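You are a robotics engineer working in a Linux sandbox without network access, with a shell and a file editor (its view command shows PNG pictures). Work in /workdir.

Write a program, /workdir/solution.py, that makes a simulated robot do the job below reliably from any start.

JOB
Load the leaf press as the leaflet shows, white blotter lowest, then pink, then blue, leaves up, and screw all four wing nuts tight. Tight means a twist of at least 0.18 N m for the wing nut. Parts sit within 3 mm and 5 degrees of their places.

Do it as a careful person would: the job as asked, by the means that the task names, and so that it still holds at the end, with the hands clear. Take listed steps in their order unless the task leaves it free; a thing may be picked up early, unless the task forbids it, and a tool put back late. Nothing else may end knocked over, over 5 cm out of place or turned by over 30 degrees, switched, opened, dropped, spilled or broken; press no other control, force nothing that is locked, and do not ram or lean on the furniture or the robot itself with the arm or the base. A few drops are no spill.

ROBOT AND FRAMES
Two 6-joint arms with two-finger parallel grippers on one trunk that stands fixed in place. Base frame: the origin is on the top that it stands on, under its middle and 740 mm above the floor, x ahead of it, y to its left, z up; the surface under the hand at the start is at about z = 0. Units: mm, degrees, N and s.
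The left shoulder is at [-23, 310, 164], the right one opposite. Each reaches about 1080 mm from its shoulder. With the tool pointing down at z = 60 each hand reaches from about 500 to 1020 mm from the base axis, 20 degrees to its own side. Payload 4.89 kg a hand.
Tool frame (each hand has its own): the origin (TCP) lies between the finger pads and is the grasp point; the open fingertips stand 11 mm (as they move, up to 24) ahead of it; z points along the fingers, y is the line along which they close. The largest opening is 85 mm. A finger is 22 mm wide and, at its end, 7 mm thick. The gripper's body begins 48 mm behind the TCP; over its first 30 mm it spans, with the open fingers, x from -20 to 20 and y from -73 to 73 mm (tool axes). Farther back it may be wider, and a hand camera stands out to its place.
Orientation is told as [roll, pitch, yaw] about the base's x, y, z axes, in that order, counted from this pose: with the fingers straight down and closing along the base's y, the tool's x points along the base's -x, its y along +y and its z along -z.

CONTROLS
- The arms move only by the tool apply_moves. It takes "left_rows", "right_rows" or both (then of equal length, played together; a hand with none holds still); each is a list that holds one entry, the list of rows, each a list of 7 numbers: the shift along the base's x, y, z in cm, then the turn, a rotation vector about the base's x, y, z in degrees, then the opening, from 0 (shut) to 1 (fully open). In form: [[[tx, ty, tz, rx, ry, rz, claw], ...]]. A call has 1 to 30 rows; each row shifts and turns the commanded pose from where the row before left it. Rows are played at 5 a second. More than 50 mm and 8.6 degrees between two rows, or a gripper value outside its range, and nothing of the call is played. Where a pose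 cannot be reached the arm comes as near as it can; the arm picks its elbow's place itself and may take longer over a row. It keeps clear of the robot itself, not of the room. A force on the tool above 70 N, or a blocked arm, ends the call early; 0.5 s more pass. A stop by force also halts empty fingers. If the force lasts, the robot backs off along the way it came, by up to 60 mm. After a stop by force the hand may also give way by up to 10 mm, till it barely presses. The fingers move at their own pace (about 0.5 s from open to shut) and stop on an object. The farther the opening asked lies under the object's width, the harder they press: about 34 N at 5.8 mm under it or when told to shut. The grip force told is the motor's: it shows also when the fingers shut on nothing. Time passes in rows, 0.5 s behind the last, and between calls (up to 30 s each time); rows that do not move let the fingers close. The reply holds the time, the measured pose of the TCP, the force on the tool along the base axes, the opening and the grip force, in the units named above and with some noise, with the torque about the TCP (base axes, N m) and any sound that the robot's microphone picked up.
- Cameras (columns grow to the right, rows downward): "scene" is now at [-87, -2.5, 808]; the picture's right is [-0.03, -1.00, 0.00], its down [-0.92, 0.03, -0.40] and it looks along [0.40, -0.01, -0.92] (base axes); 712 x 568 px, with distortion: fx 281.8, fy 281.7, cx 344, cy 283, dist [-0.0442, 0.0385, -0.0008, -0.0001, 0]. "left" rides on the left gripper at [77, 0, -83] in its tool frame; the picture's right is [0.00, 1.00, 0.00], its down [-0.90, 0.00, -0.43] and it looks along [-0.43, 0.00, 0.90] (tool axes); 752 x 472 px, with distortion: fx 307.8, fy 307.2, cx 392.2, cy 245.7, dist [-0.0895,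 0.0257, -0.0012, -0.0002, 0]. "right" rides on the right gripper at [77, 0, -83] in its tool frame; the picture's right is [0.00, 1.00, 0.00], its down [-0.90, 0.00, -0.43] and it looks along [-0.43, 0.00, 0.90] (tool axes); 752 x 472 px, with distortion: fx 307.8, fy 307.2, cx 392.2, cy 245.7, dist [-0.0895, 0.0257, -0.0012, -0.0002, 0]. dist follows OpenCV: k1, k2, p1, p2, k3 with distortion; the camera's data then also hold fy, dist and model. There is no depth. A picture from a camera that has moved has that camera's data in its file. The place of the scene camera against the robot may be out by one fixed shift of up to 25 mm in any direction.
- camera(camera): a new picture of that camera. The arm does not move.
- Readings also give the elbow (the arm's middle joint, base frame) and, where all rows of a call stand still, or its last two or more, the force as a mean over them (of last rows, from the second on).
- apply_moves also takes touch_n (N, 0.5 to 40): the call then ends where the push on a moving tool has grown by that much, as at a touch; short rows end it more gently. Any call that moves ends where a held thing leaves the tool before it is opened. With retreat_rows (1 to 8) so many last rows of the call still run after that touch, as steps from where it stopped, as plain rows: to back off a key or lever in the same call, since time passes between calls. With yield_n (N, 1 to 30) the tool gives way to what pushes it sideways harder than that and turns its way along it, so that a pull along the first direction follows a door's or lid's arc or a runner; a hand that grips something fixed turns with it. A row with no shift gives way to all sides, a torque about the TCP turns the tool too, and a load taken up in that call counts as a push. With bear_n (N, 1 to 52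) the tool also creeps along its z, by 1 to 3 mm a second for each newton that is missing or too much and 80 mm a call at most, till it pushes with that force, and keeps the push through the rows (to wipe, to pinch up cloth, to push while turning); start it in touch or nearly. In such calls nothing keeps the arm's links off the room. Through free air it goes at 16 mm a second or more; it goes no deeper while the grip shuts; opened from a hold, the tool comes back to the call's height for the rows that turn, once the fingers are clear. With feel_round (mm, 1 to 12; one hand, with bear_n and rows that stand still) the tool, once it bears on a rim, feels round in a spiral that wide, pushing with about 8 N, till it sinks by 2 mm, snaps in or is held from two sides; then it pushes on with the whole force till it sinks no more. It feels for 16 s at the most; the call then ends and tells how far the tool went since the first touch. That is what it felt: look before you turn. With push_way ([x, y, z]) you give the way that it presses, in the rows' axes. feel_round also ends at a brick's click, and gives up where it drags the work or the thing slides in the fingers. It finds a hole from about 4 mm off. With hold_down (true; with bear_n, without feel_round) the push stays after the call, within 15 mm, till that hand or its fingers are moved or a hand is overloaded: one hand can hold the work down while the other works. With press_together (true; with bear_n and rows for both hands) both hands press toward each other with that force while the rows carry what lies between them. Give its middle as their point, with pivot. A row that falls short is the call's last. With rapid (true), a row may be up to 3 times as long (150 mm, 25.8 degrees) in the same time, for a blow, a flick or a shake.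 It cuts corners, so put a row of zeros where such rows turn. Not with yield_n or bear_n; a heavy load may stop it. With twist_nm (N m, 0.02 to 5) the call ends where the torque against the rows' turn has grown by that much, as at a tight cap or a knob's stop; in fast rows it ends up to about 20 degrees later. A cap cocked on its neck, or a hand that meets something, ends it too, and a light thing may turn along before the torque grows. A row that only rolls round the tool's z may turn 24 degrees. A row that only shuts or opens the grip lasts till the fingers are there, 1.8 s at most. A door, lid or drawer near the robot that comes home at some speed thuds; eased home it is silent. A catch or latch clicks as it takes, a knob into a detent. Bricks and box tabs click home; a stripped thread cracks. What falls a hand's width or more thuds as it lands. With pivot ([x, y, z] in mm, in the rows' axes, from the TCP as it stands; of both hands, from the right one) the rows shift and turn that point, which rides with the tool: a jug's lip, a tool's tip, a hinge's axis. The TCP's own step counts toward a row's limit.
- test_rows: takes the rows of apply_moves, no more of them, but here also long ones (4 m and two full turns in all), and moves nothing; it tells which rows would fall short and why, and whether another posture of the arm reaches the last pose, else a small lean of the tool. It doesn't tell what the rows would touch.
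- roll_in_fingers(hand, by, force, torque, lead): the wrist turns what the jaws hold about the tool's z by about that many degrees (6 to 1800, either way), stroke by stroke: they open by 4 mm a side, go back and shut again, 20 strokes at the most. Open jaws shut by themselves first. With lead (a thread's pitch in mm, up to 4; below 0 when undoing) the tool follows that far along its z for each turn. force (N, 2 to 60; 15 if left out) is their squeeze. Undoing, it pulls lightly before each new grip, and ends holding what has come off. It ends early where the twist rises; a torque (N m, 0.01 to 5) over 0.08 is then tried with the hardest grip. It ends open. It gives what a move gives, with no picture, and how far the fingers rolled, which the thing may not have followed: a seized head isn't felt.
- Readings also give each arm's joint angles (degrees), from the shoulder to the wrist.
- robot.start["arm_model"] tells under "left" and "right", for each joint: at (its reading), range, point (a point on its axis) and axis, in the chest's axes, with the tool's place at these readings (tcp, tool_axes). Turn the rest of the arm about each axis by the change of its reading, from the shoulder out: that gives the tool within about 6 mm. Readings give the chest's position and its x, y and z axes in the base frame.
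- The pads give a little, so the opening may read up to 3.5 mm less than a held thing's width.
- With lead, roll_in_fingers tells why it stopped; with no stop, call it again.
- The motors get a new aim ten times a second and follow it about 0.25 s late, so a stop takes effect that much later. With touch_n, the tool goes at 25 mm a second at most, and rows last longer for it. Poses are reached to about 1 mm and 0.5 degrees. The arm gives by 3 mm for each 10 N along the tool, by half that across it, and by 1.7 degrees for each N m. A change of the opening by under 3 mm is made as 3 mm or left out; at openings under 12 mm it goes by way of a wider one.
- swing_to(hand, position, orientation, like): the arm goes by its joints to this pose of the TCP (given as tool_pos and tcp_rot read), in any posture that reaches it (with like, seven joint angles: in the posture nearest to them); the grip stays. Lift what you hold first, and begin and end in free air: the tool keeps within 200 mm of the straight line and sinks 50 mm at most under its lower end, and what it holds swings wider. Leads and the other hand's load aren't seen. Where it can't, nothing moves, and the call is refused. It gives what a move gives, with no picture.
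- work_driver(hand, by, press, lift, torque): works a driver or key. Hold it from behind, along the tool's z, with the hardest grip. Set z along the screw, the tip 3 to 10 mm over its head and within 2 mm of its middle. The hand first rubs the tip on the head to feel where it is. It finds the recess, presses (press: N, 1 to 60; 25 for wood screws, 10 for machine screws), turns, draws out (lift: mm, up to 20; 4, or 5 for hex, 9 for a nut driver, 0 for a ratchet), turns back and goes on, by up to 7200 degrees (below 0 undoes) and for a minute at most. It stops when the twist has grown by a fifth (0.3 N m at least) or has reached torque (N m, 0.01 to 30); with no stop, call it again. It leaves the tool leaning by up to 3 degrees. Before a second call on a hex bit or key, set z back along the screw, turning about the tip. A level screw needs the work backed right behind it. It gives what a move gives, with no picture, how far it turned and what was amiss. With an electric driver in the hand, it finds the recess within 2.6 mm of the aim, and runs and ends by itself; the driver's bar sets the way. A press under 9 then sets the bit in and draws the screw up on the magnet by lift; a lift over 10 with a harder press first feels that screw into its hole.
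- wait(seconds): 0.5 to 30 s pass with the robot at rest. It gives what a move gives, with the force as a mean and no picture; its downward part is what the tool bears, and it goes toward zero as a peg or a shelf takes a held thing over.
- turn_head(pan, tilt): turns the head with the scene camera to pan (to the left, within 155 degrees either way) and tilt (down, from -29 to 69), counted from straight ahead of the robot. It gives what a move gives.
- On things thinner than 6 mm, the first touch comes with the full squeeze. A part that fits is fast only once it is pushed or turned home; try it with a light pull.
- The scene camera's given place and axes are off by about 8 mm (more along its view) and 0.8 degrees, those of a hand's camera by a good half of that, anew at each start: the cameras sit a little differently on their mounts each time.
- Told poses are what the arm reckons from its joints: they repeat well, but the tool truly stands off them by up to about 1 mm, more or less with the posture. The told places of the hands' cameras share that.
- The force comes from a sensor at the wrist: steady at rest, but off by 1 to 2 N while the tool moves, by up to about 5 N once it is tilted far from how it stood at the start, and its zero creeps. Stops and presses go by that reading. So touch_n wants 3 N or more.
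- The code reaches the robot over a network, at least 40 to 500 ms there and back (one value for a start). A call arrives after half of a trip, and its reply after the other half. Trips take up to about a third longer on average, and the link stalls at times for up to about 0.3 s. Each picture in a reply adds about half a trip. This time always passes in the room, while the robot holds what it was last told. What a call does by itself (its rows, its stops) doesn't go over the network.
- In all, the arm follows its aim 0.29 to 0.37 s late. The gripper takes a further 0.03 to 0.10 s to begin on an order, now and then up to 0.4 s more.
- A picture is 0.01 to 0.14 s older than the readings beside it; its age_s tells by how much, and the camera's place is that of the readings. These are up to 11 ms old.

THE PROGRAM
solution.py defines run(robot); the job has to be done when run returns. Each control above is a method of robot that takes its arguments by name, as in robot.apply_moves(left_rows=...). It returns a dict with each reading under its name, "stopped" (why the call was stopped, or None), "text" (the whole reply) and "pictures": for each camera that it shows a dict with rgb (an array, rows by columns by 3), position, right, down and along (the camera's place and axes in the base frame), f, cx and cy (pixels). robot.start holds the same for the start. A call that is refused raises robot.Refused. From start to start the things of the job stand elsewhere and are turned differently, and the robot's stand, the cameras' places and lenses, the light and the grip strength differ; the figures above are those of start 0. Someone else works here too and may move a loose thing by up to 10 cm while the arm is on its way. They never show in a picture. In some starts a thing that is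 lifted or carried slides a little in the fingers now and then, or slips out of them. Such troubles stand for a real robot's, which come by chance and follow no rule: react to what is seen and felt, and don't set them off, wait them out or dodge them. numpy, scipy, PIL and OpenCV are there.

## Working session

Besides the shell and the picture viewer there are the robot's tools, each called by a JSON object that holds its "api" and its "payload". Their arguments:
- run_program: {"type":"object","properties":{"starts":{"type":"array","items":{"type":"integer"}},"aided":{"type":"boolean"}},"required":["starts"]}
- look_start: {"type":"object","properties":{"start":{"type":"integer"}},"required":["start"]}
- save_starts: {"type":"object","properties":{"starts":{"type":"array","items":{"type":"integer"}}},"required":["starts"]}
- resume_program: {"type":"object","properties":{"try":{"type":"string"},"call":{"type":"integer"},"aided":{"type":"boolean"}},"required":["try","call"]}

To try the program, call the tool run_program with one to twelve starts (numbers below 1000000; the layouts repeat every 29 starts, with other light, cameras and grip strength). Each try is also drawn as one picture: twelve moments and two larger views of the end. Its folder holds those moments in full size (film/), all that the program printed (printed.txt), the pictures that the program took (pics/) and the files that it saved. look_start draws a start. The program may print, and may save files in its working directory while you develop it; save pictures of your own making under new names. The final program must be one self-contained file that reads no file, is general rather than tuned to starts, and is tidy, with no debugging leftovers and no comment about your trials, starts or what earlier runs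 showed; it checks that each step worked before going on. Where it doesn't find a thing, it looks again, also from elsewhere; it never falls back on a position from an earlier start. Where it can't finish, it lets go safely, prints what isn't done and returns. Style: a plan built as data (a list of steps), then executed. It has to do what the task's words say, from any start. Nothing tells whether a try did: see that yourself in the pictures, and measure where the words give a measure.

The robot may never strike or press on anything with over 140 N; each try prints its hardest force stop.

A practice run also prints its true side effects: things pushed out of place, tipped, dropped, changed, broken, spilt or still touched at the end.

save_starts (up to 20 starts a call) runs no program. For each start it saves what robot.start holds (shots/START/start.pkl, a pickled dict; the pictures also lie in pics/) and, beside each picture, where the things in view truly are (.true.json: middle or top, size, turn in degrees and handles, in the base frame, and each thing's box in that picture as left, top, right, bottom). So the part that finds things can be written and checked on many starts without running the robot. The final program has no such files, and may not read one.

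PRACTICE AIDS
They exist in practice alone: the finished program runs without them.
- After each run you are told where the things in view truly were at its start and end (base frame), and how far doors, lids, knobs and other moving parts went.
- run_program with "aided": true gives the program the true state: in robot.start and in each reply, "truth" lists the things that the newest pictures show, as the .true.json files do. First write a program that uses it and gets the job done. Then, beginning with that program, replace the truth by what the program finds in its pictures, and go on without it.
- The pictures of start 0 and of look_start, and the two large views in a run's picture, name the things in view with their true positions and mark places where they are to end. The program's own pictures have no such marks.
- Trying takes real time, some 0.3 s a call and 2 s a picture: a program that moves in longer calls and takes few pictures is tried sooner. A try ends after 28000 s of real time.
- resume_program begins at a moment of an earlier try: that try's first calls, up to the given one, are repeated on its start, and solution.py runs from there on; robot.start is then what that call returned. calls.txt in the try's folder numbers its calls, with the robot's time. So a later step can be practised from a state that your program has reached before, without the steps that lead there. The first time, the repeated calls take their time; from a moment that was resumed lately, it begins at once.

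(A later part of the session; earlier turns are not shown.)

```bash
cd /workdir && cat src/55_planner*
```

```text
# ------------------------------------------------------------------------ choosing the grasps

LEANS = (0, 10, -10, 18, -18, 25, -25, 32, -32, 40, -40, 50, -50, 58, -58)
RELEASE_OPENING = 8.0   # by which the fingers open to let go
CLEAR_OF_WINGS = 43.0   # the opening with which the fingers pass round a nut


@dataclass
class Hold:
    """One hand's way of taking a part from where it lies."""
    arm: Arm
    grip: Grip
    spin: float
    lean: float
    tool: np.ndarray = None     # the tool's pose in the part's frame, as it takes the part
    carrying: np.ndarray = None     # and once the fingers have closed
    width: float = 0.0
    grounded: bool = False      # the fingertips have to go right down to the floor
    cost: float = 0.0
    room: float = None          # what the arm's lack of room adds to the cost, once that is known

    @property
    def opening(self):
        return self.width + self.grip.spare


@dataclass
class Move:
    """Taking a part to a seat in the press or, on its way there, to a clear spot."""
    hold: Hold
    target: np.ndarray          # the part's pose; a seat's is in the press's frame
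    stops: int                  # how often it is yet to be set down on the table, this time included


def centred(pose, grip):
    """A part's pose in the tool once the fingers have closed on it: in their middle, and square to them."""
    axis, point = pose[:3, :3] @ grip.axis, apply(pose, grip.point)
    if grip.level and not grip.axis[2]:
        axis = pose[:3, 2]
        aligned = axis if grip.slants[0] else unit(axis * (1, 0, 1))
    else:
        aligned = unit(axis * (0, 1, 0))
    spin = unit(np.cross(axis, aligned)) * np.degrees(np.arccos(min(axis @ aligned, 1)))
    return shift(*point * (1, 0, 1)) @ turn(spin) @ shift(*-point) @ pose


def leaning_cost(pose):
    lean = 180 - tilt_of(pose)
    return np.inf if lean > 63 else 0.4 * lean + lean ** 2 / 100


class Planner:
    def __init__(self, rig, bench):
        self.rig, self.bench = rig, bench
        self.refused = []       # tool poses that an arm turned out not to manage
        self.chance = np.random.default_rng(0)

    def room_cost(self, arm, poses, opening, boxes, guard=GUARD):
        """How awkward it is to lower a hand to each of these poses; infinite if it cannot be done."""
        if any(other is arm and max(np.divide(gap(pose, poses[0]), (25, 14))) < 1 for other, pose in self.refused):
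            return np.inf
        joints = []
        for pose in poses:
            for raised in (pose, shift(z=25) @ pose, shift(z=25) @ self.rig.lifted(arm, pose, opening)):
                joints.append(arm.solve(raised))
                if joints[-1] is None:
                    return np.inf
        joints = np.array(joints)
        if np.abs(np.diff(joints[:, 5])).max() > 180:
            return np.inf
        own, free, radii = arm.clearance(joints, opening, None, boxes, guard=guard)
        spare = (free - 0.15 * (radii - 3.8)).min(0)
        if own.min() < 0 or spare.min() < -0.1:
            return np.inf
        own = min(own.min(), self.rig.best_parking(arm, joints, opening, guard)[1])
        if own < 0:
            return np.inf
        return (2 * max(0, 50 - guard - own) + 0.4 * max(0, 10 - spare[radii > 7].min()) ** 2
                + max(0, 35 - joints[:, 2].min()) + max(0, np.abs(joints[:, 5]).max() - 150))

    def shaped(self, part, hold, boxes, lenience=0.0):
        """The hold worked out for where the part lies, or None if the fingers cannot get at it so."""
        grip, point = hold.grip, apply(part.pose, hold.grip.point)
        if part.kind.round or hold.spin == 0:
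            closing = (part.pose @ turn(Z * hold.spin))[:3, :3] @ grip.axis
        else:
            closing = -part.pose[:3, :3] @ grip.axis
        slant, width = abs(closing[2]), grip.width
        if not grip.slants[0] <= slant <= grip.slants[1] or grip.axis[2] and point[2] < part.middle()[2] - 3:
            return None
        if grip.level:
            closing = unit(closing * (1, 1, 0))
            point = point - slant * width / 2 * Z * (not part.kind.round and not grip.axis[2])
            width = width * np.sqrt(1 - slant ** 2) + part.kind.size[2] * slant if grip.slants[0] else width
        down = unit(closing[2] * closing - Z)
        pose = np.eye(4)
        pose[:3, :3] = np.stack([np.cross(closing, down), closing, down], 1) @ turn(Y * hold.lean)[:3, :3]
        sine, cosine = abs(np.sin(np.radians(hold.lean))), np.cos(np.radians(hold.lean))
        tips = np.concatenate([fingertips(width + more) for more in np.linspace(0, grip.spare, 3)])
        dip = grip.dip
        for _ in range(3):
            inset = np.clip(0.55 * dip / sine, 0, FINGER_WIDTH / 2) if sine else FINGER_WIDTH / 2
            inset = 0.6 if grip.corners and dip < 4 else inset
            depth = (dip - inset * sine) / cosine
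            on_pad = np.sign(pose[2, 0]) * (inset - FINGER_WIDTH / 2) * X + (tip_reach(width) - depth) * Z
            pose[:3, 3] = point - pose[:3, :3] @ on_pad
            points = apply(pose, tips)
            too_low = (self.bench.floor(points, boxes) + 0.5 - points[:, 2]).max()
            if too_low < 0.05:
                break
            dip -= too_low
        if too_low > 0.3 or depth < grip.least - lenience or grip.corners and dip < 4 and not 12 < abs(hold.lean) < 45:
            return None
        cost = (grip.cost + 8 * (grip.dip - dip) + leaning_cost(pose) + abs(hold.lean) * part.kind.size[0] / 80
                + 60 * slant + 12 * (hold.arm.parking is not None))
        return replace(hold, tool=inverse(part.pose) @ pose, carrying=inverse(centred(inverse(pose) @ part.pose, grip)),
                       width=width, cost=cost, room=None, grounded=dip < 3)

    def holds(self, part, boxes, leans=LEANS):
        """Every way in which fingers can take a part."""
        spins = np.arange(0, 360, 30) + self.chance.uniform(0, 30) * part.strayed if part.kind.round else (0, 180)
        found = [self.shaped(part, Hold(*choice), boxes)
                 for choice in itertools.product(self.rig.arms, part.kind.grips, spins, leans)]
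        return list(filter(None, found))

    def room_to_take(self, part, hold, boxes):
        if hold.room is None:
            hold.room = self.room_cost(hold.arm, [part.pose @ hold.tool], hold.opening, boxes)
        return hold.room

    def release(self, width, pose, boxes):
        """How far over its place a part has to be let go, so that the fingertips stay clear."""
        points = apply(pose, np.concatenate([fingertips(width), fingertips(width + RELEASE_OPENING)]))
        return max(0.0, (self.bench.floor(points, boxes) + 0.3 - points[:, 2]).max())

    def placing_cost(self, kind, hold, target, stops, boxes):
        pose = target @ hold.carrying
        drop = self.release(hold.width, pose, boxes)
        if drop > max(kind.drop, 3.5 * bool(stops)) or kind is NUT and not stops and tilt_of(pose) < 164:
            return np.inf
        return 3 * drop + self.room_cost(hold.arm, [shift(z=drop) @ pose], hold.width + RELEASE_OPENING, boxes, SAFE_GUARD)

    def best_move(self, part, holds, targets, stops, boxes):
        """The cheapest pair of a hold and a target; the targets differ only in their yaw."""
        best, least = None, np.inf
        frame = np.eye(4) if stops else self.bench.press.pose
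        holds = [hold for hold in holds if stops or not hold.grip.rough]
        costs = [hold.cost + leaning_cost(targets[0] @ hold.carrying) for hold in holds]
        for fixed, hold in sorted(zip(costs, holds), key=lambda entry: entry[0]):
            for target in targets:
                if fixed >= least - 5 or fixed + self.room_to_take(part, hold, boxes) >= least - 5:
                    break
                cost = fixed + hold.room + self.placing_cost(part.kind, hold, frame @ target, stops, boxes)
                if cost < least:
                    best, least = Move(hold, target, stops), cost
        return best

    def next_move(self, part, seats, most=2, holds=None, boxes=None):
        """The move to one of the seats or else the first move of a way there, with at most so many stops."""
        kind = part.kind
        boxes = boxes or self.bench.boxes(part)
        holds = holds or self.holds(part, boxes, LEANS[:1] if kind is NUT and not most else LEANS)
        holds = [hold for hold in holds if part.strayed or not hold.grip.rough]
        move = self.best_move(part, holds, seats, 0, boxes)
        if move or not most:
            return move
        near = (part.middle() + self.bench.press.middle()) / 2
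        spots = self.bench.clear_spots(kind, near, part)
        for stops in range(1, most + 1):
            for attitude, spot in itertools.product(kind.stagings(part.pose)[:stops], spots):
                targets = [pose @ attitude for pose in spot]
                for _ in range(3):
                    move = targets and self.best_move(part, holds, targets, stops, boxes)
                    if not move:
                        break
                    if self.next_move(Part(kind, kind.settled(move.target)), seats, stops - 1, boxes=boxes):
                        return move
                    targets = [target for target in targets if gap(target, move.target)[1] > 45]
        return None

    def clear_ways(self, part, boxes):
        """Level shifts along which a part can slide freely, with its pose after each; the most room at the end first."""
        bench, points = self.bench, apply(part.pose, part.kind.bearings())
        limits = np.maximum(bench.floor(points, boxes), points[:, 2].min()) + 2
        lying = flat(*part.pose[:3, 3], yaw_of(part.pose)) if part.kind.large else part.pose
        upright = [(shift(z=-middle[2, 3]) @ middle, size) for middle, size in boxes]
        upright += [(np.eye(4), (170, 170, 1))] + [(shift(*arm.root[:2]), (230, 230, 1)) for arm in self.rig.arms]
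        found = []
        for heading, whim in zip(circle(10.0, 0, 16), self.chance.normal(0, 4, 16)):
            for way in itertools.takewhile(lambda way: np.all(bench.floor(points + way, boxes) < limits),
                                           np.outer(range(1, 13), heading)):
                ends = apply(shift(*way) @ lying, part.kind.bearings())
                floor = bench.floor(ends, boxes)
                room = min(box_distance(ends * (1, 1, 0), upright).min(), 40) - 2 * np.ptp(floor)
                if np.linalg.norm(way) > 25 and 60 < ends[:, 0].min() and ends[:, 0].max() < LEAFLET_FOOT - 30:
                    pose = shift(*way[:2], (floor - ends[:, 2]).max()) @ lying
                    found.append((room - 0.1 * np.linalg.norm(way) + whim, way, pose))
        return [entry[1:] for entry in sorted(found, key=lambda entry: -entry[0])]

    def drags(self, part, way):
        """Poses (cost, pose) of shut fingers that stand on a part, and the shift that takes it along a way."""
        if part.kind.large:
            tops = apply(part.pose, np.outer((0, 0.25, -0.25), X) * part.kind.size + part.kind.size[2] * Z)
        else:
            top = np.append(part.middle()[:2], apply(part.pose, part.kind.points())[:, 2].max())
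            tops = [top, *(top + circle(5.0, 0, 6))]
        return [(abs(lean) + 20 * bool(rank),
                 shift(*top) @ pointing(yaw_of(part.pose) + yaw, lean) @ shift(z=-tip_reach(0)))
                for (rank, top), yaw, lean in itertools.product(enumerate(tops), range(0, 360, 45), (0, 15, -15))], way

    def shoves(self, part, way):
        """Poses (cost, pose) of shut fingers that stand behind a part, and the shift that takes it along a way."""
        ahead, middle = unit(way), part.middle()
        behind = ((middle - apply(part.pose, part.kind.points())) @ ahead).max() + FINGER_THICKNESS + 4
        track = np.linspace(middle - (behind + FINGER_THICKNESS) * ahead, middle + way, 30)
        start = (middle - behind * ahead) * (1, 1, 0) + (self.bench.floor(track, []).max() + 1.5) * Z
        starts = []
        for side, lean in itertools.product((90, -90), LEANS[:1] + LEANS[3:]):
            pose = pointing(np.degrees(np.arctan2(ahead[1], ahead[0])) + side, lean)
            corner = np.array([-np.sign(pose[2, 0].round(3)) * FINGER_WIDTH / 2, 0, tip_reach(0)])
            starts.append((abs(lean), shift(*start) @ pose @ shift(*-corner)))
        return starts, way + (behind - 10) * ahead

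    def freeing(self, part, seats, strokes):
        """For a part that no fingers get round: a hand, its pose, and the shift by which it frees the part."""
        boxes, known, tried, fallback = self.bench.boxes(part), {}, Counter(), None

        def cost(arm, pose):
            key = arm.name, pose.round(1).tobytes()
            if key not in known:
                known[key] = self.room_cost(arm, [shift(z=3) @ pose], 0, boxes)
            return known[key]
        for way, end in self.clear_ways(part, boxes):
            heading = tuple(unit(way).round(2))
            tried[heading] += 1
            if tried[heading] not in (1, 4):
                continue
            starts, way = strokes(part, way)
            ranked = sorted(((more + cost(arm, pose), arm, pose) for more, pose in starts for arm in self.rig.arms),
                            key=lambda entry: entry[0])
            clear = ((arm, pose, way) for total, arm, pose in ranked[:8] if total < np.inf and self.room_cost(
                arm, [shift(z=3) @ step for step in straight(pose, shift(*way) @ pose, 20)], 0, boxes) < np.inf)
            stroke = next(clear, None)
            if stroke and self.next_move(Part(part.kind, end), seats, 1, boxes=boxes):
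                return stroke
            fallback = fallback or stroke
        return fallback

    def stroke(self, nut, most):
        """The hand, its pose over the flats of the wings, and the angle for the next stroke at a nut on its stud."""
        x, y, z = nut.pose[:3, 3]
        height = max(z + BOSS_TOP, STUD_TOP) + 2 + tip_reach(WING_THICKNESS)
        starts = [self.bench.press.pose @ shift(x, y, height) @ pointing(yaw_of(nut.pose) + more) for more in (90, 270)]
        boxes = self.bench.boxes(nut)
        arms = sorted(self.rig.arms, key=lambda arm: arm.parking is not None)
        for guard, angle, arm in itertools.product((SAFE_GUARD, GUARD), (most, most * 2 / 3, most / 3), arms):
            costs = [self.room_cost(arm, [start, *rolled(start, angle, 30)], CLEAR_OF_WINGS, boxes, guard)
                     for start in starts]
            if min(costs) < np.inf:
                return arm, starts[np.argmin(costs)], angle
        self.refused.clear()
        raise Trouble("no hand has room to turn the wing nut")
```

```bash
cd /workdir && sed -n 1,260p src/70_skills*
```

```text
# ------------------------------------------------------------------------------------ skills

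ATTEMPTS = 24           # at one step of the plan
TOUCH, DRAG_PUSH, FIRM = 3.5, 6.0, 12.0     # N
GIVE = 0.35             # mm by which the arm gives way to each N that it bears down with
SEARCH = [(0, 0), (0, 0), *circle(1.0, 0, 6)[[0, 3, 1, 4, 2, 5], :2], *circle(1.9, 0, 6)[[0, 3, 1, 4, 2, 5], 1::-1]]
NUT_SEAT = 58.0         # the height of the washers' tops
CHAMFER = 1.2           # how far a part sinks past a rim on which it then catches


@dataclass(frozen=True)
class Turning:
    """How a nut is turned.  The push keeps the light press from spinning on the table."""
    push: float             # N
    twist: float            # N m; the stroke ends at this
    pace: float             # degrees in a row
    angle: float            # of a stroke


RUNNING, TIGHTENING = Turning(10.0, 0.14, 15.0, 180.0), Turning(28.0, 0.42, 3.0, 84.0)


class Worker:
    """Carries out the steps of the plan."""

    def __init__(self, robot, wanted):
        self.rig, self.bench = Rig(robot), Bench()
        self.planner, self.scout = Planner(self.rig, self.bench), Scout(self.rig, self.bench)
        self.wanted = wanted        # how many parts there are of each kind
        self.overview = []          # pictures of the whole table
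        self.shaken = False         # something has happened that may have shifted the press
        self.fumbles = 0            # grasps that have failed in a row

    def lower(self, arm, height, step, touch):
        """Lower the tool to a height in short rows, unless it meets something; tells how much is left."""
        goal = shift(z=height - arm.pose[2, 3]) @ arm.pose
        stopped = self.rig.play(arm, straight(arm.pose, goal, step), rest=1, touch_n=touch)
        if stopped: log('touch', (arm.pose[:3, 3] - goal[:3, 3]).round(2), arm.force)
        if not stopped and gap(arm.pose, goal)[0] > 2.5:
            why_short(self.rig, arm, goal)
            raise OutOfReach(f"the {arm.name} hand fell short")
        return arm.pose[2, 3] - height

    def rise(self, arm, height, step=5.0):
        self.rig.follow(arm, straight(arm.pose, shift(z=height) @ arm.pose, step), rest=0)

    def grip(self, arm, opening):
        self.rig.play(arm, [], opening, rest=1)

    @contextmanager
    def trying(self, arm, pose):
        """If what is done meanwhile fails, the planner is to keep the hand from that pose."""
        try:
            yield
        except Trouble:
            if not arm.has_lost():
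                self.planner.refused.append((arm, pose))
            raise

    # -- getting to know the table

    def find_press(self):
        self.overview = self.scout.sweep(*next(self.scout.sweeps))
        self.scout.find_press(self.overview)

    def calibrate_cameras(self):
        """Find where each hand's camera truly sits, from views of the press base and from its height as felt."""
        bench, scout = self.bench, self.scout
        for arm in sorted(self.rig.arms, key=lambda arm: arm.parking is not None):
            if not arm.calibrated:
                sightings = scout.sight_press(arm)
                scout.calibrate(arm, sightings, BASE_TOP, 1.0)
                height = self.feel_press(arm)
                scout.calibrate(arm, sightings, *((BASE_TOP, 0.5) if height is None else (height, 0.02)))
                arm.calibrated = True
                log('eye', arm.name, *[v.round(2) for v in between(np.eye(4), arm.eye)], desc(BASE, bench.press.pose))

    def find_parts(self):
        for picture in self.overview:
            self.bench.chart(picture)
        self.scout.take_stock(self.overview, self.wanted)
        sideways = [part.middle()[1] for part in self.bench.loose]
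        self.bench.limits = (-60, min(sideways) - 170), (LEAFLET_FOOT, max(sideways) + 170)
        log('found', {kind.name: self.bench.count(kind) - n for kind, n in self.wanted.items() if self.bench.count(kind) != n})

    def feel_press(self, arm):
        """The height of the press base's top as the fingertips feel it, or None if the hand has no room there."""
        opening, boxes = 12.0, self.bench.boxes()
        poses = [self.bench.press.pose @ shift(x, y, BASE_TOP + 3 + tip_reach(opening)) @ pointing(yaw)
                 for x, y in ((0, 0), (0, 34), (0, -34), (84, 26), (84, -26), (-84, 26), (-84, -26)) for yaw in (0, 180)]
        costs = [self.planner.room_cost(arm, [shift(z=2) @ pose], opening, boxes, SAFE_GUARD) for pose in poses]
        if min(costs) == np.inf:
            return None
        pose = poses[np.argmin(np.ceil(np.divide(costs, 10)))]
        with self.trying(arm, pose):
            self.rig.travel(arm, shift(z=12) @ pose, opening)
        if self.lower(arm, pose[2, 3], 5, 4) > 1.5 or self.lower(arm, pose[2, 3] - 8, 0.6, 4) < 1.5:
            raise Trouble("the press base is not at the height that the pictures show")
        height = arm.pose[2, 3] - tip_reach(arm.opening)
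        log('felt', height, arm.force, arm.opening)
        self.rise(arm, 10)
        return height

    # -- taking a part

    def choose(self, step, parts):
        """The first of these parts that a hand can take, and its next move; or None."""
        for _ in range(1 + bool(self.planner.refused)):
            for part in parts:
                while move := self.planner.next_move(part, step.seats()):
                    log('move', desc(part.kind, part.pose), move.hold.arm.name, move.hold.lean, move.hold.grounded, move.stops, part.kind.grips.index(move.hold.grip))
                    if self.gets_to(move.hold.arm, [part.pose @ move.hold.tool], move.hold.opening):
                        return part, move
                    log('vetoed')
            self.planner.refused.clear()
        return None

    def drag_free(self, step, parts):
        """Shove or drag one of the parts into the open with the shut fingers; tells whether that could be tried."""
        rig, planner = self.rig, self.planner
        for part, pressing in itertools.product(parts, (False, True)):
            if not part.strayed and part.stands() or not pressing and part.kind not in (NUT, STOP):
                continue
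            while stroke := planner.freeing(part, step.seats(), planner.drags if pressing else planner.shoves):
                arm, pose, way = stroke
                log('DRAG' if pressing else 'SHOVE', desc(part.kind, part.pose), arm.name, way, 180 - tilt_of(pose))
                if self.gets_to(arm, [pose, shift(*way) @ pose], 0):
                    self.bench.lose(part)
                    self.shaken, self.fumbles = True, 0
                    with self.trying(arm, pose):
                        rig.cross(arm, shift(z=20) @ pose, 0, 1)
                        self.lower(arm, pose[2, 3] - 8 * pressing, 2, TOUCH)
                    rig.play(arm, [arm.pose] * 3 + straight(arm.pose, shift(*way) @ arm.pose, 5),
                             touch_n=3 * DRAG_PUSH, **({"bear_n": DRAG_PUSH} if pressing else {}))
                    self.rise(arm, 20)
                    return True
        return False

    def next_to_take(self, step):
        """A part for the step and its next move, or None if one had to be dragged free.  Strays go first."""
        parts = self.bench.at_hand(step.kind)
        if self.fumbles > 1 and step.kind in (NUT, STOP) and self.drag_free(step, parts[:1]):
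            return None
        for group in ([part for part in parts if part.strayed], [part for part in parts if not part.strayed]):
            choice = self.choose(step, group) if group else None
            if choice or self.drag_free(step, group):
                return choice
        for part in parts:
            self.bench.lose(part)
        raise Trouble(f"no {step.kind.name} was found that a hand can take")

    def gets_to(self, arm, poses, opening):
        """Make room for a hand, and ask the robot whether it can get to each of these poses."""
        with suppress(OutOfReach), self.trying(arm, poses[0]):
            self.rig.make_room(arm, poses, opening)
            for pose in poses:
                self.rig.way(arm, pose, opening)
            return True
        return False

    def measured(self, part, hold, pictures):
        """Measure the part in the pictures; gives the hold for where it really lies, if there is one."""
        result = self.scout.refit(part, pictures)
        log('seen', len(pictures), desc(part.kind, result.pose), 'q %.2f s %.2f c %.2f' % (result.quality, result.shown, result.colour))
        if result.trust(0.5) < 0.55:
            self.bench.lose(part)
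            raise Trouble(f"the {part.kind.name} is not where it was")
        part.pose = result.pose
        return self.planner.shaped(part, hold, self.bench.boxes(part), lenience=1.0)

    def approach(self, part, move, seats):
        """Bring the open hand over a part, looking at it on the way and from there; gives the move as it then is."""
        hold, arm, scout = move.hold, move.hold.arm, self.scout
        opening, pose = hold.opening, part.pose @ hold.tool
        picture = (scout.aside(arm, pose, part, opening, ((60, 60), (0, 70)))
                   or next(scout.views(arm, part.middle(), 200), None))
        if picture is None:
            raise OutOfReach(f"the {arm.name} camera has no view of the {part.kind.name}")
        if better := self.measured(part, hold, [picture]):
            pose = part.pose @ better.tool
        tips = apply(pose, fingertips(opening))[:, 2].min()
        self.rig.travel(arm, shift(z=max(part.outline()[:, 2].max() + 12, 30) - tips) @ pose, opening)
        hold = self.measured(part, hold, [picture, scout.snap(arm)])
        return hold and self.planner.next_move(part, seats, move.stops, [hold])

    def pinch(self, arm, opening):
        """Close the fingers to an opening, and farther if they do not press firmly there."""
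        for asked in np.maximum(opening - np.array([0, 3, 6]), 0):
            self.grip(arm, asked)
            if arm.squeeze > FIRM or asked == 0:
                break
            log('weak', arm.opening, arm.squeeze)

    def pick(self, part, hold):
        arm, width, pose = hold.arm, hold.width, part.pose @ hold.tool
        self.rig.settle(arm, shift(z=arm.pose[2, 3] - pose[2, 3]) @ pose)
        if self.lower(arm, pose[2, 3] + 2 * hold.grounded, 4, 5) > 2:
            raise Trouble(f"the fingers met something beside the {part.kind.name}")
        if hold.grounded:
            self.rig.play(arm, straight(arm.pose, shift(z=pose[2, 3] - 1.7 - arm.pose[2, 3]) @ arm.pose, 1), touch_n=20)
        self.shaken |= hold.grip.rough
        self.pinch(arm, width - part.kind.pinch)
        log('gripped', arm.opening, arm.squeeze, arm.force, (arm.pose[:3, 3] - pose[:3, 3]).round(2), hold.grounded)
        if arm.squeeze < FIRM / 2 or not 1.2 < arm.opening < (hold.opening - 4 if hold.grip.rough else width + 1.5):
            self.grip(arm, hold.opening)
            self.bench.lose(part)
            self.fumbles += 1
            raise Trouble(f"the fingers did not close on the {part.kind.name}")
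        self.fumbles, grip = 0, hold.grip
        if part.kind is NUT and grip.axis[2]:       # one finger may have got between the wings
            grip = replace(grip, point=(0, 0, arm.opening / 2))
        arm.held = Part(part.kind, centred(inverse(arm.pose) @ part.pose, grip), min(arm.opening, width), arm.pose)
        self.bench.loose.remove(part)
        self.rise(arm, 16, 4)

    # -- putting it down

    def let_go(self, arm):
        part, arm.held = arm.held, None
        self.grip(arm, part.width + RELEASE_OPENING)
        closing = arm.pose[:3, 1]
        away = unit(Z - closing[2] * closing) * (12 + 50 * abs(closing[2]))     # a finger may be under the part
        self.rig.follow(arm, straight(arm.pose, shift(*away) @ arm.pose, 4), rest=0)

    def release_pose(self, arm, target):
        """Where the hand can let go of what it holds, as that sits in it now, to leave it at a target."""
        part, boxes = arm.held, self.bench.boxes()
        pose = target @ inverse(part.pose)
        drop = self.planner.release(part.width, pose, boxes)
        if drop > 10 or self.planner.room_cost(arm, [shift(z=drop + 2) @ pose], part.width + 2, boxes) == np.inf:
            raise OutOfReach(f"the {part.kind.name} cannot be put there as it sits in the hand")
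        return shift(z=drop or -1.5) @ pose

    def set_down(self, arm, target):
        rig, part = self.rig, arm.held
        rig.travel(arm, shift(z=16) @ self.release_pose(arm, target))
        self.scout.measure_held(arm, self.scout.snap(arm))
        pose = self.release_pose(arm, target)
        rig.settle(arm, shift(z=16) @ pose)
        height = pose[2, 3]
        if self.lower(arm, height, 1.2, 4) > 4:
            self.lower(arm, height, 0.8, 6)
        self.bench.loose.append(Part(part.kind, part.kind.settled(target), strayed=True))
        self.let_go(arm)

    def line_up(self, arm, seat, offset):
        """Bring the held part over its seat, a little above its first rim; gives the tool's pose at the seat."""
        rig, bench, scout, part = self.rig, self.bench, self.scout, arm.held

        def goal():
            return shift(*offset) @ bench.press.pose @ seat @ inverse(part.pose)

        def look():
            side = 108 if part.kind.size[1] > 40 else 60
            return scout.aside(arm, goal(), bench.press, arm.asked, ((0, side), (40, side), (-30, side)))
        picture = look()
        if picture is not None and not scout.measure_press([picture], part):
            scout.find_press_again()
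            picture = look()
```

```bash
cd /workdir && sed -n 260,490p src/70_skills*; cat src/80_plan*
```

```text
            picture = look()
        if picture is None:
            raise OutOfReach(f"the {arm.name} camera has no view of the press")
        scout.measure_held(arm, picture)
        self.release_pose(arm, bench.press.pose @ seat)
        over = shift(z=part.kind.rims[0] + 9 - seat[2, 3])
        rig.travel(arm, over @ goal())
        second = scout.snap(arm)
        scout.measure_held(arm, second, refine=part.kind is NUT)
        scout.measure_press([picture, second], part)
        self.release_pose(arm, bench.press.pose @ seat)
        rig.settle(arm, over @ goal())
        if part.kind.size[0] < 20:
            rig.trim(arm, goal(), part.pose[:3, 3])
        log('lined', *between(over @ goal() @ part.pose, arm.pose @ part.pose))
        return goal()

    def sink(self, arm, seat, pose):
        """Lower the held part past its rims, slowly there, and to its seat; tells whether it got there."""
        part, level = arm.held, pose[2, 3] - seat[2, 3]
        drop = self.planner.release(part.width, pose, self.bench.boxes())
        touches = [TOUCH] + [max(TOUCH, arm.squeeze / 5)] * 2 * part.kind.snug
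        for rim in [rim for rim in part.kind.rims if rim > seat[2, 3] + drop + 3]:
            if (self.lower(arm, level + rim + 4, 3, TOUCH) > 1.6
                    or all(self.lower(arm, level + rim - 3.5, 0.6, touch) > 1.6 for touch in touches)):
                break
            if part.kind is not STOP and self.scout.measure_held(arm, self.scout.snap(arm), refine=False):
                return False
        else:
            self.lower(arm, pose[2, 3] + (drop or -3), 1.2, touches[-1])
        left = arm.pose[2, 3] - pose[2, 3] - drop
        log('sunk', '%.1f drop %.1f' % (left, drop))
        higher = level + part.kind.rims[0] - arm.pose[2, 3]
        if part.kind.snug and left > part.kind.slack and abs(higher) < 7:
            ray = part.pose[:3, 3] - CAMERA_PLACE       # the touch tells where on this line of sight it is
            part.pose = shift(*ray * (higher - np.clip(higher, -0.3, CHAMFER)) / (arm.pose[2, :3] @ ray)) @ part.pose
        return left <= part.kind.slack

    def insert(self, arm, seat):
        kind = arm.held.kind
        for offset in SEARCH:
            pose = self.line_up(arm, seat, offset)
            if self.sink(arm, seat, pose):
                self.let_go(arm)
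                self.rise(arm, 40, 20)
                return
            self.rise(arm, pose[2, 3] + kind.rims[0] + 6 - seat[2, 3] - arm.pose[2, 3])
        raise Trouble(f"the {kind.name} does not go in")

    def inspect(self, arm, kind, seat):
        """Look whether a part that was let go sits in its seat; if it does not seem to, look where else it is."""
        bench, part = self.bench, Part(kind, self.bench.press.pose @ seat)
        result = fit([self.scout.snap(arm)], kind.look(seat), part.pose, (2, 2, 3, 2, 2, 2))
        log('placed', desc(kind, inverse(bench.press.pose) @ result.pose), 'q %.2f s %.2f c %.2f' % (result.quality, result.shown, result.colour))
        if result.trust() < 0.55 or not sits(kind, result.pose, part.pose):
            if self.scout.search_round(kind, part.middle()):
                return
        bench.built.append(Part(kind, seat))

    def adopt(self, step):
        """Count a loose part that has come to lie in the step's seat as built in."""
        bench = self.bench
        for part, seat in itertools.product(bench.of_kind(step.kind), step.seats()):
            if sits(step.kind, part.pose, bench.press.pose @ seat):
                bench.loose.remove(part)
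                bench.built.append(Part(step.kind, seat))
                log('adopted')
                return

    def place(self, step):
        """Bring a part of the step's kind into its seat, by way of the table where one grasp cannot do it."""
        bench, kind = self.bench, step.kind
        for _ in range(8):
            if not step.is_built(bench) and (kind in bench.missed or not bench.of_kind(kind)):
                self.scout.search(kind, bench.missed.pop(kind, None))
            if self.shaken:
                self.shaken = False
                self.scout.find_press_again()
            if not step.is_built(bench):
                self.adopt(step)
            if step.is_built(bench):
                return
            if not (choice := self.next_to_take(step)):
                continue
            part, move = choice
            arm = move.hold.arm
            with self.trying(arm, part.pose @ move.hold.tool):
                move = self.approach(part, move, step.seats())
                if not move:
                    log('reconsider')
                    continue
                self.pick(part, move.hold)
            with self.trying(arm, (np.eye(4) if move.stops else bench.press.pose) @ move.target @ move.hold.carrying):
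                (self.set_down if move.stops else self.insert)(arm, move.target)
            if not move.stops:
                self.inspect(arm, kind, move.target)
        raise Trouble(f"the {kind.name} does not stay in its seat")

    # -- the nuts

    def look_at_nut(self, arm, nut):
        """Measure the press and a nut on it; a nut that is gone from its stud is struck off."""
        bench, scout = self.bench, self.scout
        picture = scout.snap(arm)
        if not scout.measure_press([picture]):
            scout.find_press_again()
        elif scout.measure_nut(nut, picture, 0.5):
            return
        views = scout.views(arm, apply(bench.press.pose, nut.middle()), 170, 3)
        if not any(scout.measure_nut(nut, view, 0.1) for view in views):
            bench.built.remove(nut)
            bench.lose(nut.moved(bench.press.pose))
            raise Trouble("the wing nut is not on its stud")

    def go_to_nut(self, nut, angle, higher=0.0):
        """Bring an open hand round the wings of a nut; gives the hand, its pose and the angle that it can turn."""
        arm, pose, angle = self.planner.stroke(nut, angle)
        if max(np.divide(gap(arm.pose, pose), (22, 20))) > 1 or abs(arm.asked - CLEAR_OF_WINGS) > 1:
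            with self.trying(arm, pose):
                self.rig.travel(arm, shift(z=higher) @ pose, CLEAR_OF_WINGS)
        return arm, pose, angle

    def stroke(self, nut, turning, look):
        """Pinch a nut's wings and turn it, bearing down; tells how far it went before it resisted, or None."""
        rig = self.rig
        if look:
            self.look_at_nut(self.go_to_nut(nut, turning.angle, 16)[0], nut)
        arm, pose, angle = self.go_to_nut(nut, turning.angle)
        rig.settle(arm, pose)
        self.grip(arm, 0)
        if abs(arm.opening - WING_THICKNESS) > 1.8:
            self.grip(arm, CLEAR_OF_WINGS)
            raise Trouble("the fingers did not find the wings of the nut")
        for push in np.arange(turning.push, 0, -10)[::-1]:      # in stages, as it would overshoot
            rig.play(arm, [], rest=2, bear_n=float(push))
        before = arm.joints[5]
        stopped = rig.play(arm, rolled(arm.pose, angle, turning.pace), rest=1, bear_n=turning.push, twist_nm=turning.twist)
        turned = abs(arm.joints[5] - before)
        log('stroke', '%.0f/%.0f' % (turned, angle), 'tip %.1f' % (arm.pose[2, 3] - tip_reach(arm.opening) - self.bench.press.pose[2, 3]), arm.opening, arm.force, arm.torque[2], bool(stopped), self.rig.reply.get('sound') or '')
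        nut.pose = shift(z=-PITCH * turned / 360) @ nut.pose @ turn(-Z * turned)
        if arm.force[2] > 2:
            rig.play(arm, [shift(z=GIVE * arm.force[2]) @ arm.pose])
        self.grip(arm, CLEAR_OF_WINGS)
        if stopped and "torque" in stopped:
            return turned
        if turned > 170:
            rig.follow(arm, rolled(arm.pose, -turned))
        return None

    def run_down(self, step):
        """Put a nut on its stud and turn it until it meets the washer."""
        self.place(step)
        nut = self.bench.built_at(NUT, step.place)
        resisted = None
        for count in range(30):
            resisted = self.stroke(nut, RUNNING, look=count % 4 == 0 or resisted is not None)
            if resisted is not None and nut.pose[2, 3] < NUT_SEAT + 1.5:
                return
        raise Trouble("the wing nut does not run down")

    def tighten(self, step):
        """Turn a nut that has been run down until a fresh stroke hardly moves it."""
        nut = self.bench.built_at(NUT, step.place)
        if nut is None:
            self.run_down(step)
            nut = self.bench.built_at(NUT, step.place)
        for _ in range(8):
            resisted = self.stroke(nut, TIGHTENING, look=True)
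            if resisted is not None and resisted < 30:
                return
        raise Trouble("the wing nut does not come tight")

    # -- when something has gone wrong

    def put_aside(self, arm):
        """Set what the hand holds down again, on the bare table or where it came from, leaning as it was taken."""
        bench, part = self.bench, arm.held.moved(arm.held.origin)
        points, middle = part.outline(), part.middle()
        back = shift(z=(bench.floor(points, bench.boxes()) - points[:, 2]).max()) @ part.pose
        level = inverse(flat(*middle[:2], points[:, 2].min(), yaw_of(part.pose))) @ part.pose
        targets = [pose @ level for spot in bench.clear_spots(part.kind, middle)
                   for pose in sorted(spot, key=lambda pose: gap(pose @ level, part.pose)[1])]
        for target in [back, *targets] if part.kind.large else [*targets, back]:
            with suppress(OutOfReach):
                return self.set_down(arm, target)
        with suppress(OutOfReach):
            self.rig.travel(arm, shift(z=20) @ arm.held.origin)
        with suppress(OutOfReach):
            self.lower(arm, arm.pose[2, 3] - arm.held.moved(arm.pose).outline()[:, 2].min(), 1.2, TOUCH)
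        bench.lose(arm.held.moved(arm.pose))
        self.let_go(arm)

    def recover(self):
        """Get the hands empty and clear of the table."""
        self.shaken = bool(self.bench.built)
        for arm in self.rig.arms:
            if arm.has_lost():
                self.bench.lose(arm.held.moved(arm.pose))
                arm.held = None
            self.rig.disengage(arm)
        for arm in self.rig.arms:
            if arm.held:
                self.put_aside(arm)

    def withdraw(self):
        for arm in self.rig.arms:
            self.rig.park(arm, arm.parking or PARK_PANS[0])

    def persist(self, action):
        """Do something, and after a mishap try it again; tells whether it was done."""
        for attempt in range(ATTEMPTS):
            try:
                if attempt:
                    self.recover()
                action(self)
                return True
            except (Trouble, self.rig.robot.Refused) as trouble:
                print(f"Trying again: {trouble}")
                log('TROUBLE', trouble)
        return False


def sits(kind, pose, seat):
    """Whether a part that is seen in a pose is in its seat."""
    off = inverse(seat) @ pose
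    return (np.hypot(*(off @ kind.middle)[:2, 3]) < 3 and abs(off[2, 3]) < 4 and tilt_of(off) < (4 if kind.large else 9)
            and (kind.round or abs(yaw_of(off)) < (16 if kind is NUT else 4)))

# -------------------------------------------------------------------------------------- plan

@dataclass(frozen=True)
class Step:
    """One thing to do: a skill and, for a part, its kind and its seat in the press's frame."""
    skill: callable
    kind: Kind = None
    place: tuple = (0.0, 0.0)
    height: float = 0.0
    yaw: float = 0.0

    def __str__(self):
        verb = self.skill.__name__.replace("_", " ")
        return verb if self.kind is None else f"{verb}: {self.kind.name} at {self.place}, {self.height} mm up"

    def __call__(self, worker):
        self.skill(worker, *([self] if self.kind else []))

    def seats(self):
        turns = range(0, 360, 30) if self.kind.round or self.kind is NUT else (0, 180)
        return [flat(*self.place, self.height, self.yaw + more) for more in turns]

    def is_built(self, bench):
        return any(part.kind is self.kind and np.allclose(part.pose[:2, 3], self.place)
                   and part.pose[2, 3] > self.height - (99 if self.kind is NUT else 1) for part in bench.built)


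PLAN = [
    Step(Worker.find_press),
    Step(Worker.calibrate_cameras),
    Step(Worker.find_parts),
    *(Step(Worker.place, STOP, hole, 3) for hole in STOP_HOLES),
    Step(Worker.place, WHITE_BLOTTER, height=14),
    Step(Worker.place, CARD, height=17),
    Step(Worker.place, PINK_BLOTTER, height=21),
    Step(Worker.place, CARD, height=24),
    Step(Worker.place, BLUE_BLOTTER, height=28),
    Step(Worker.place, CARD, height=31),
    Step(Worker.place, PLATE, height=35),
    *(Step(Worker.place, BATTEN, (x, 0.0), 44, yaw=90) for x in (50.0, -50.0)),
    *(Step(Worker.place, WASHER, stud, 56) for stud in STUDS),
    *(Step(Worker.run_down, NUT, stud, 63) for stud in STUDS),
    *(Step(Worker.tighten, NUT, stud, 63) for stud in STUDS * 2),     # the second round proves the first
]


def run(robot):
    wanted = Counter(step.kind for step in PLAN if step.kind and step.skill is not Worker.tighten)
    worker = Worker(robot, wanted)
    left = list(itertools.dropwhile(worker.persist, PLAN))
    worker.persist(Worker.recover)
    worker.persist(Worker.withdraw)
    print("Not done:", *left, sep="\n  ") if left else print("The press is loaded and its wing nuts are tight.")
```

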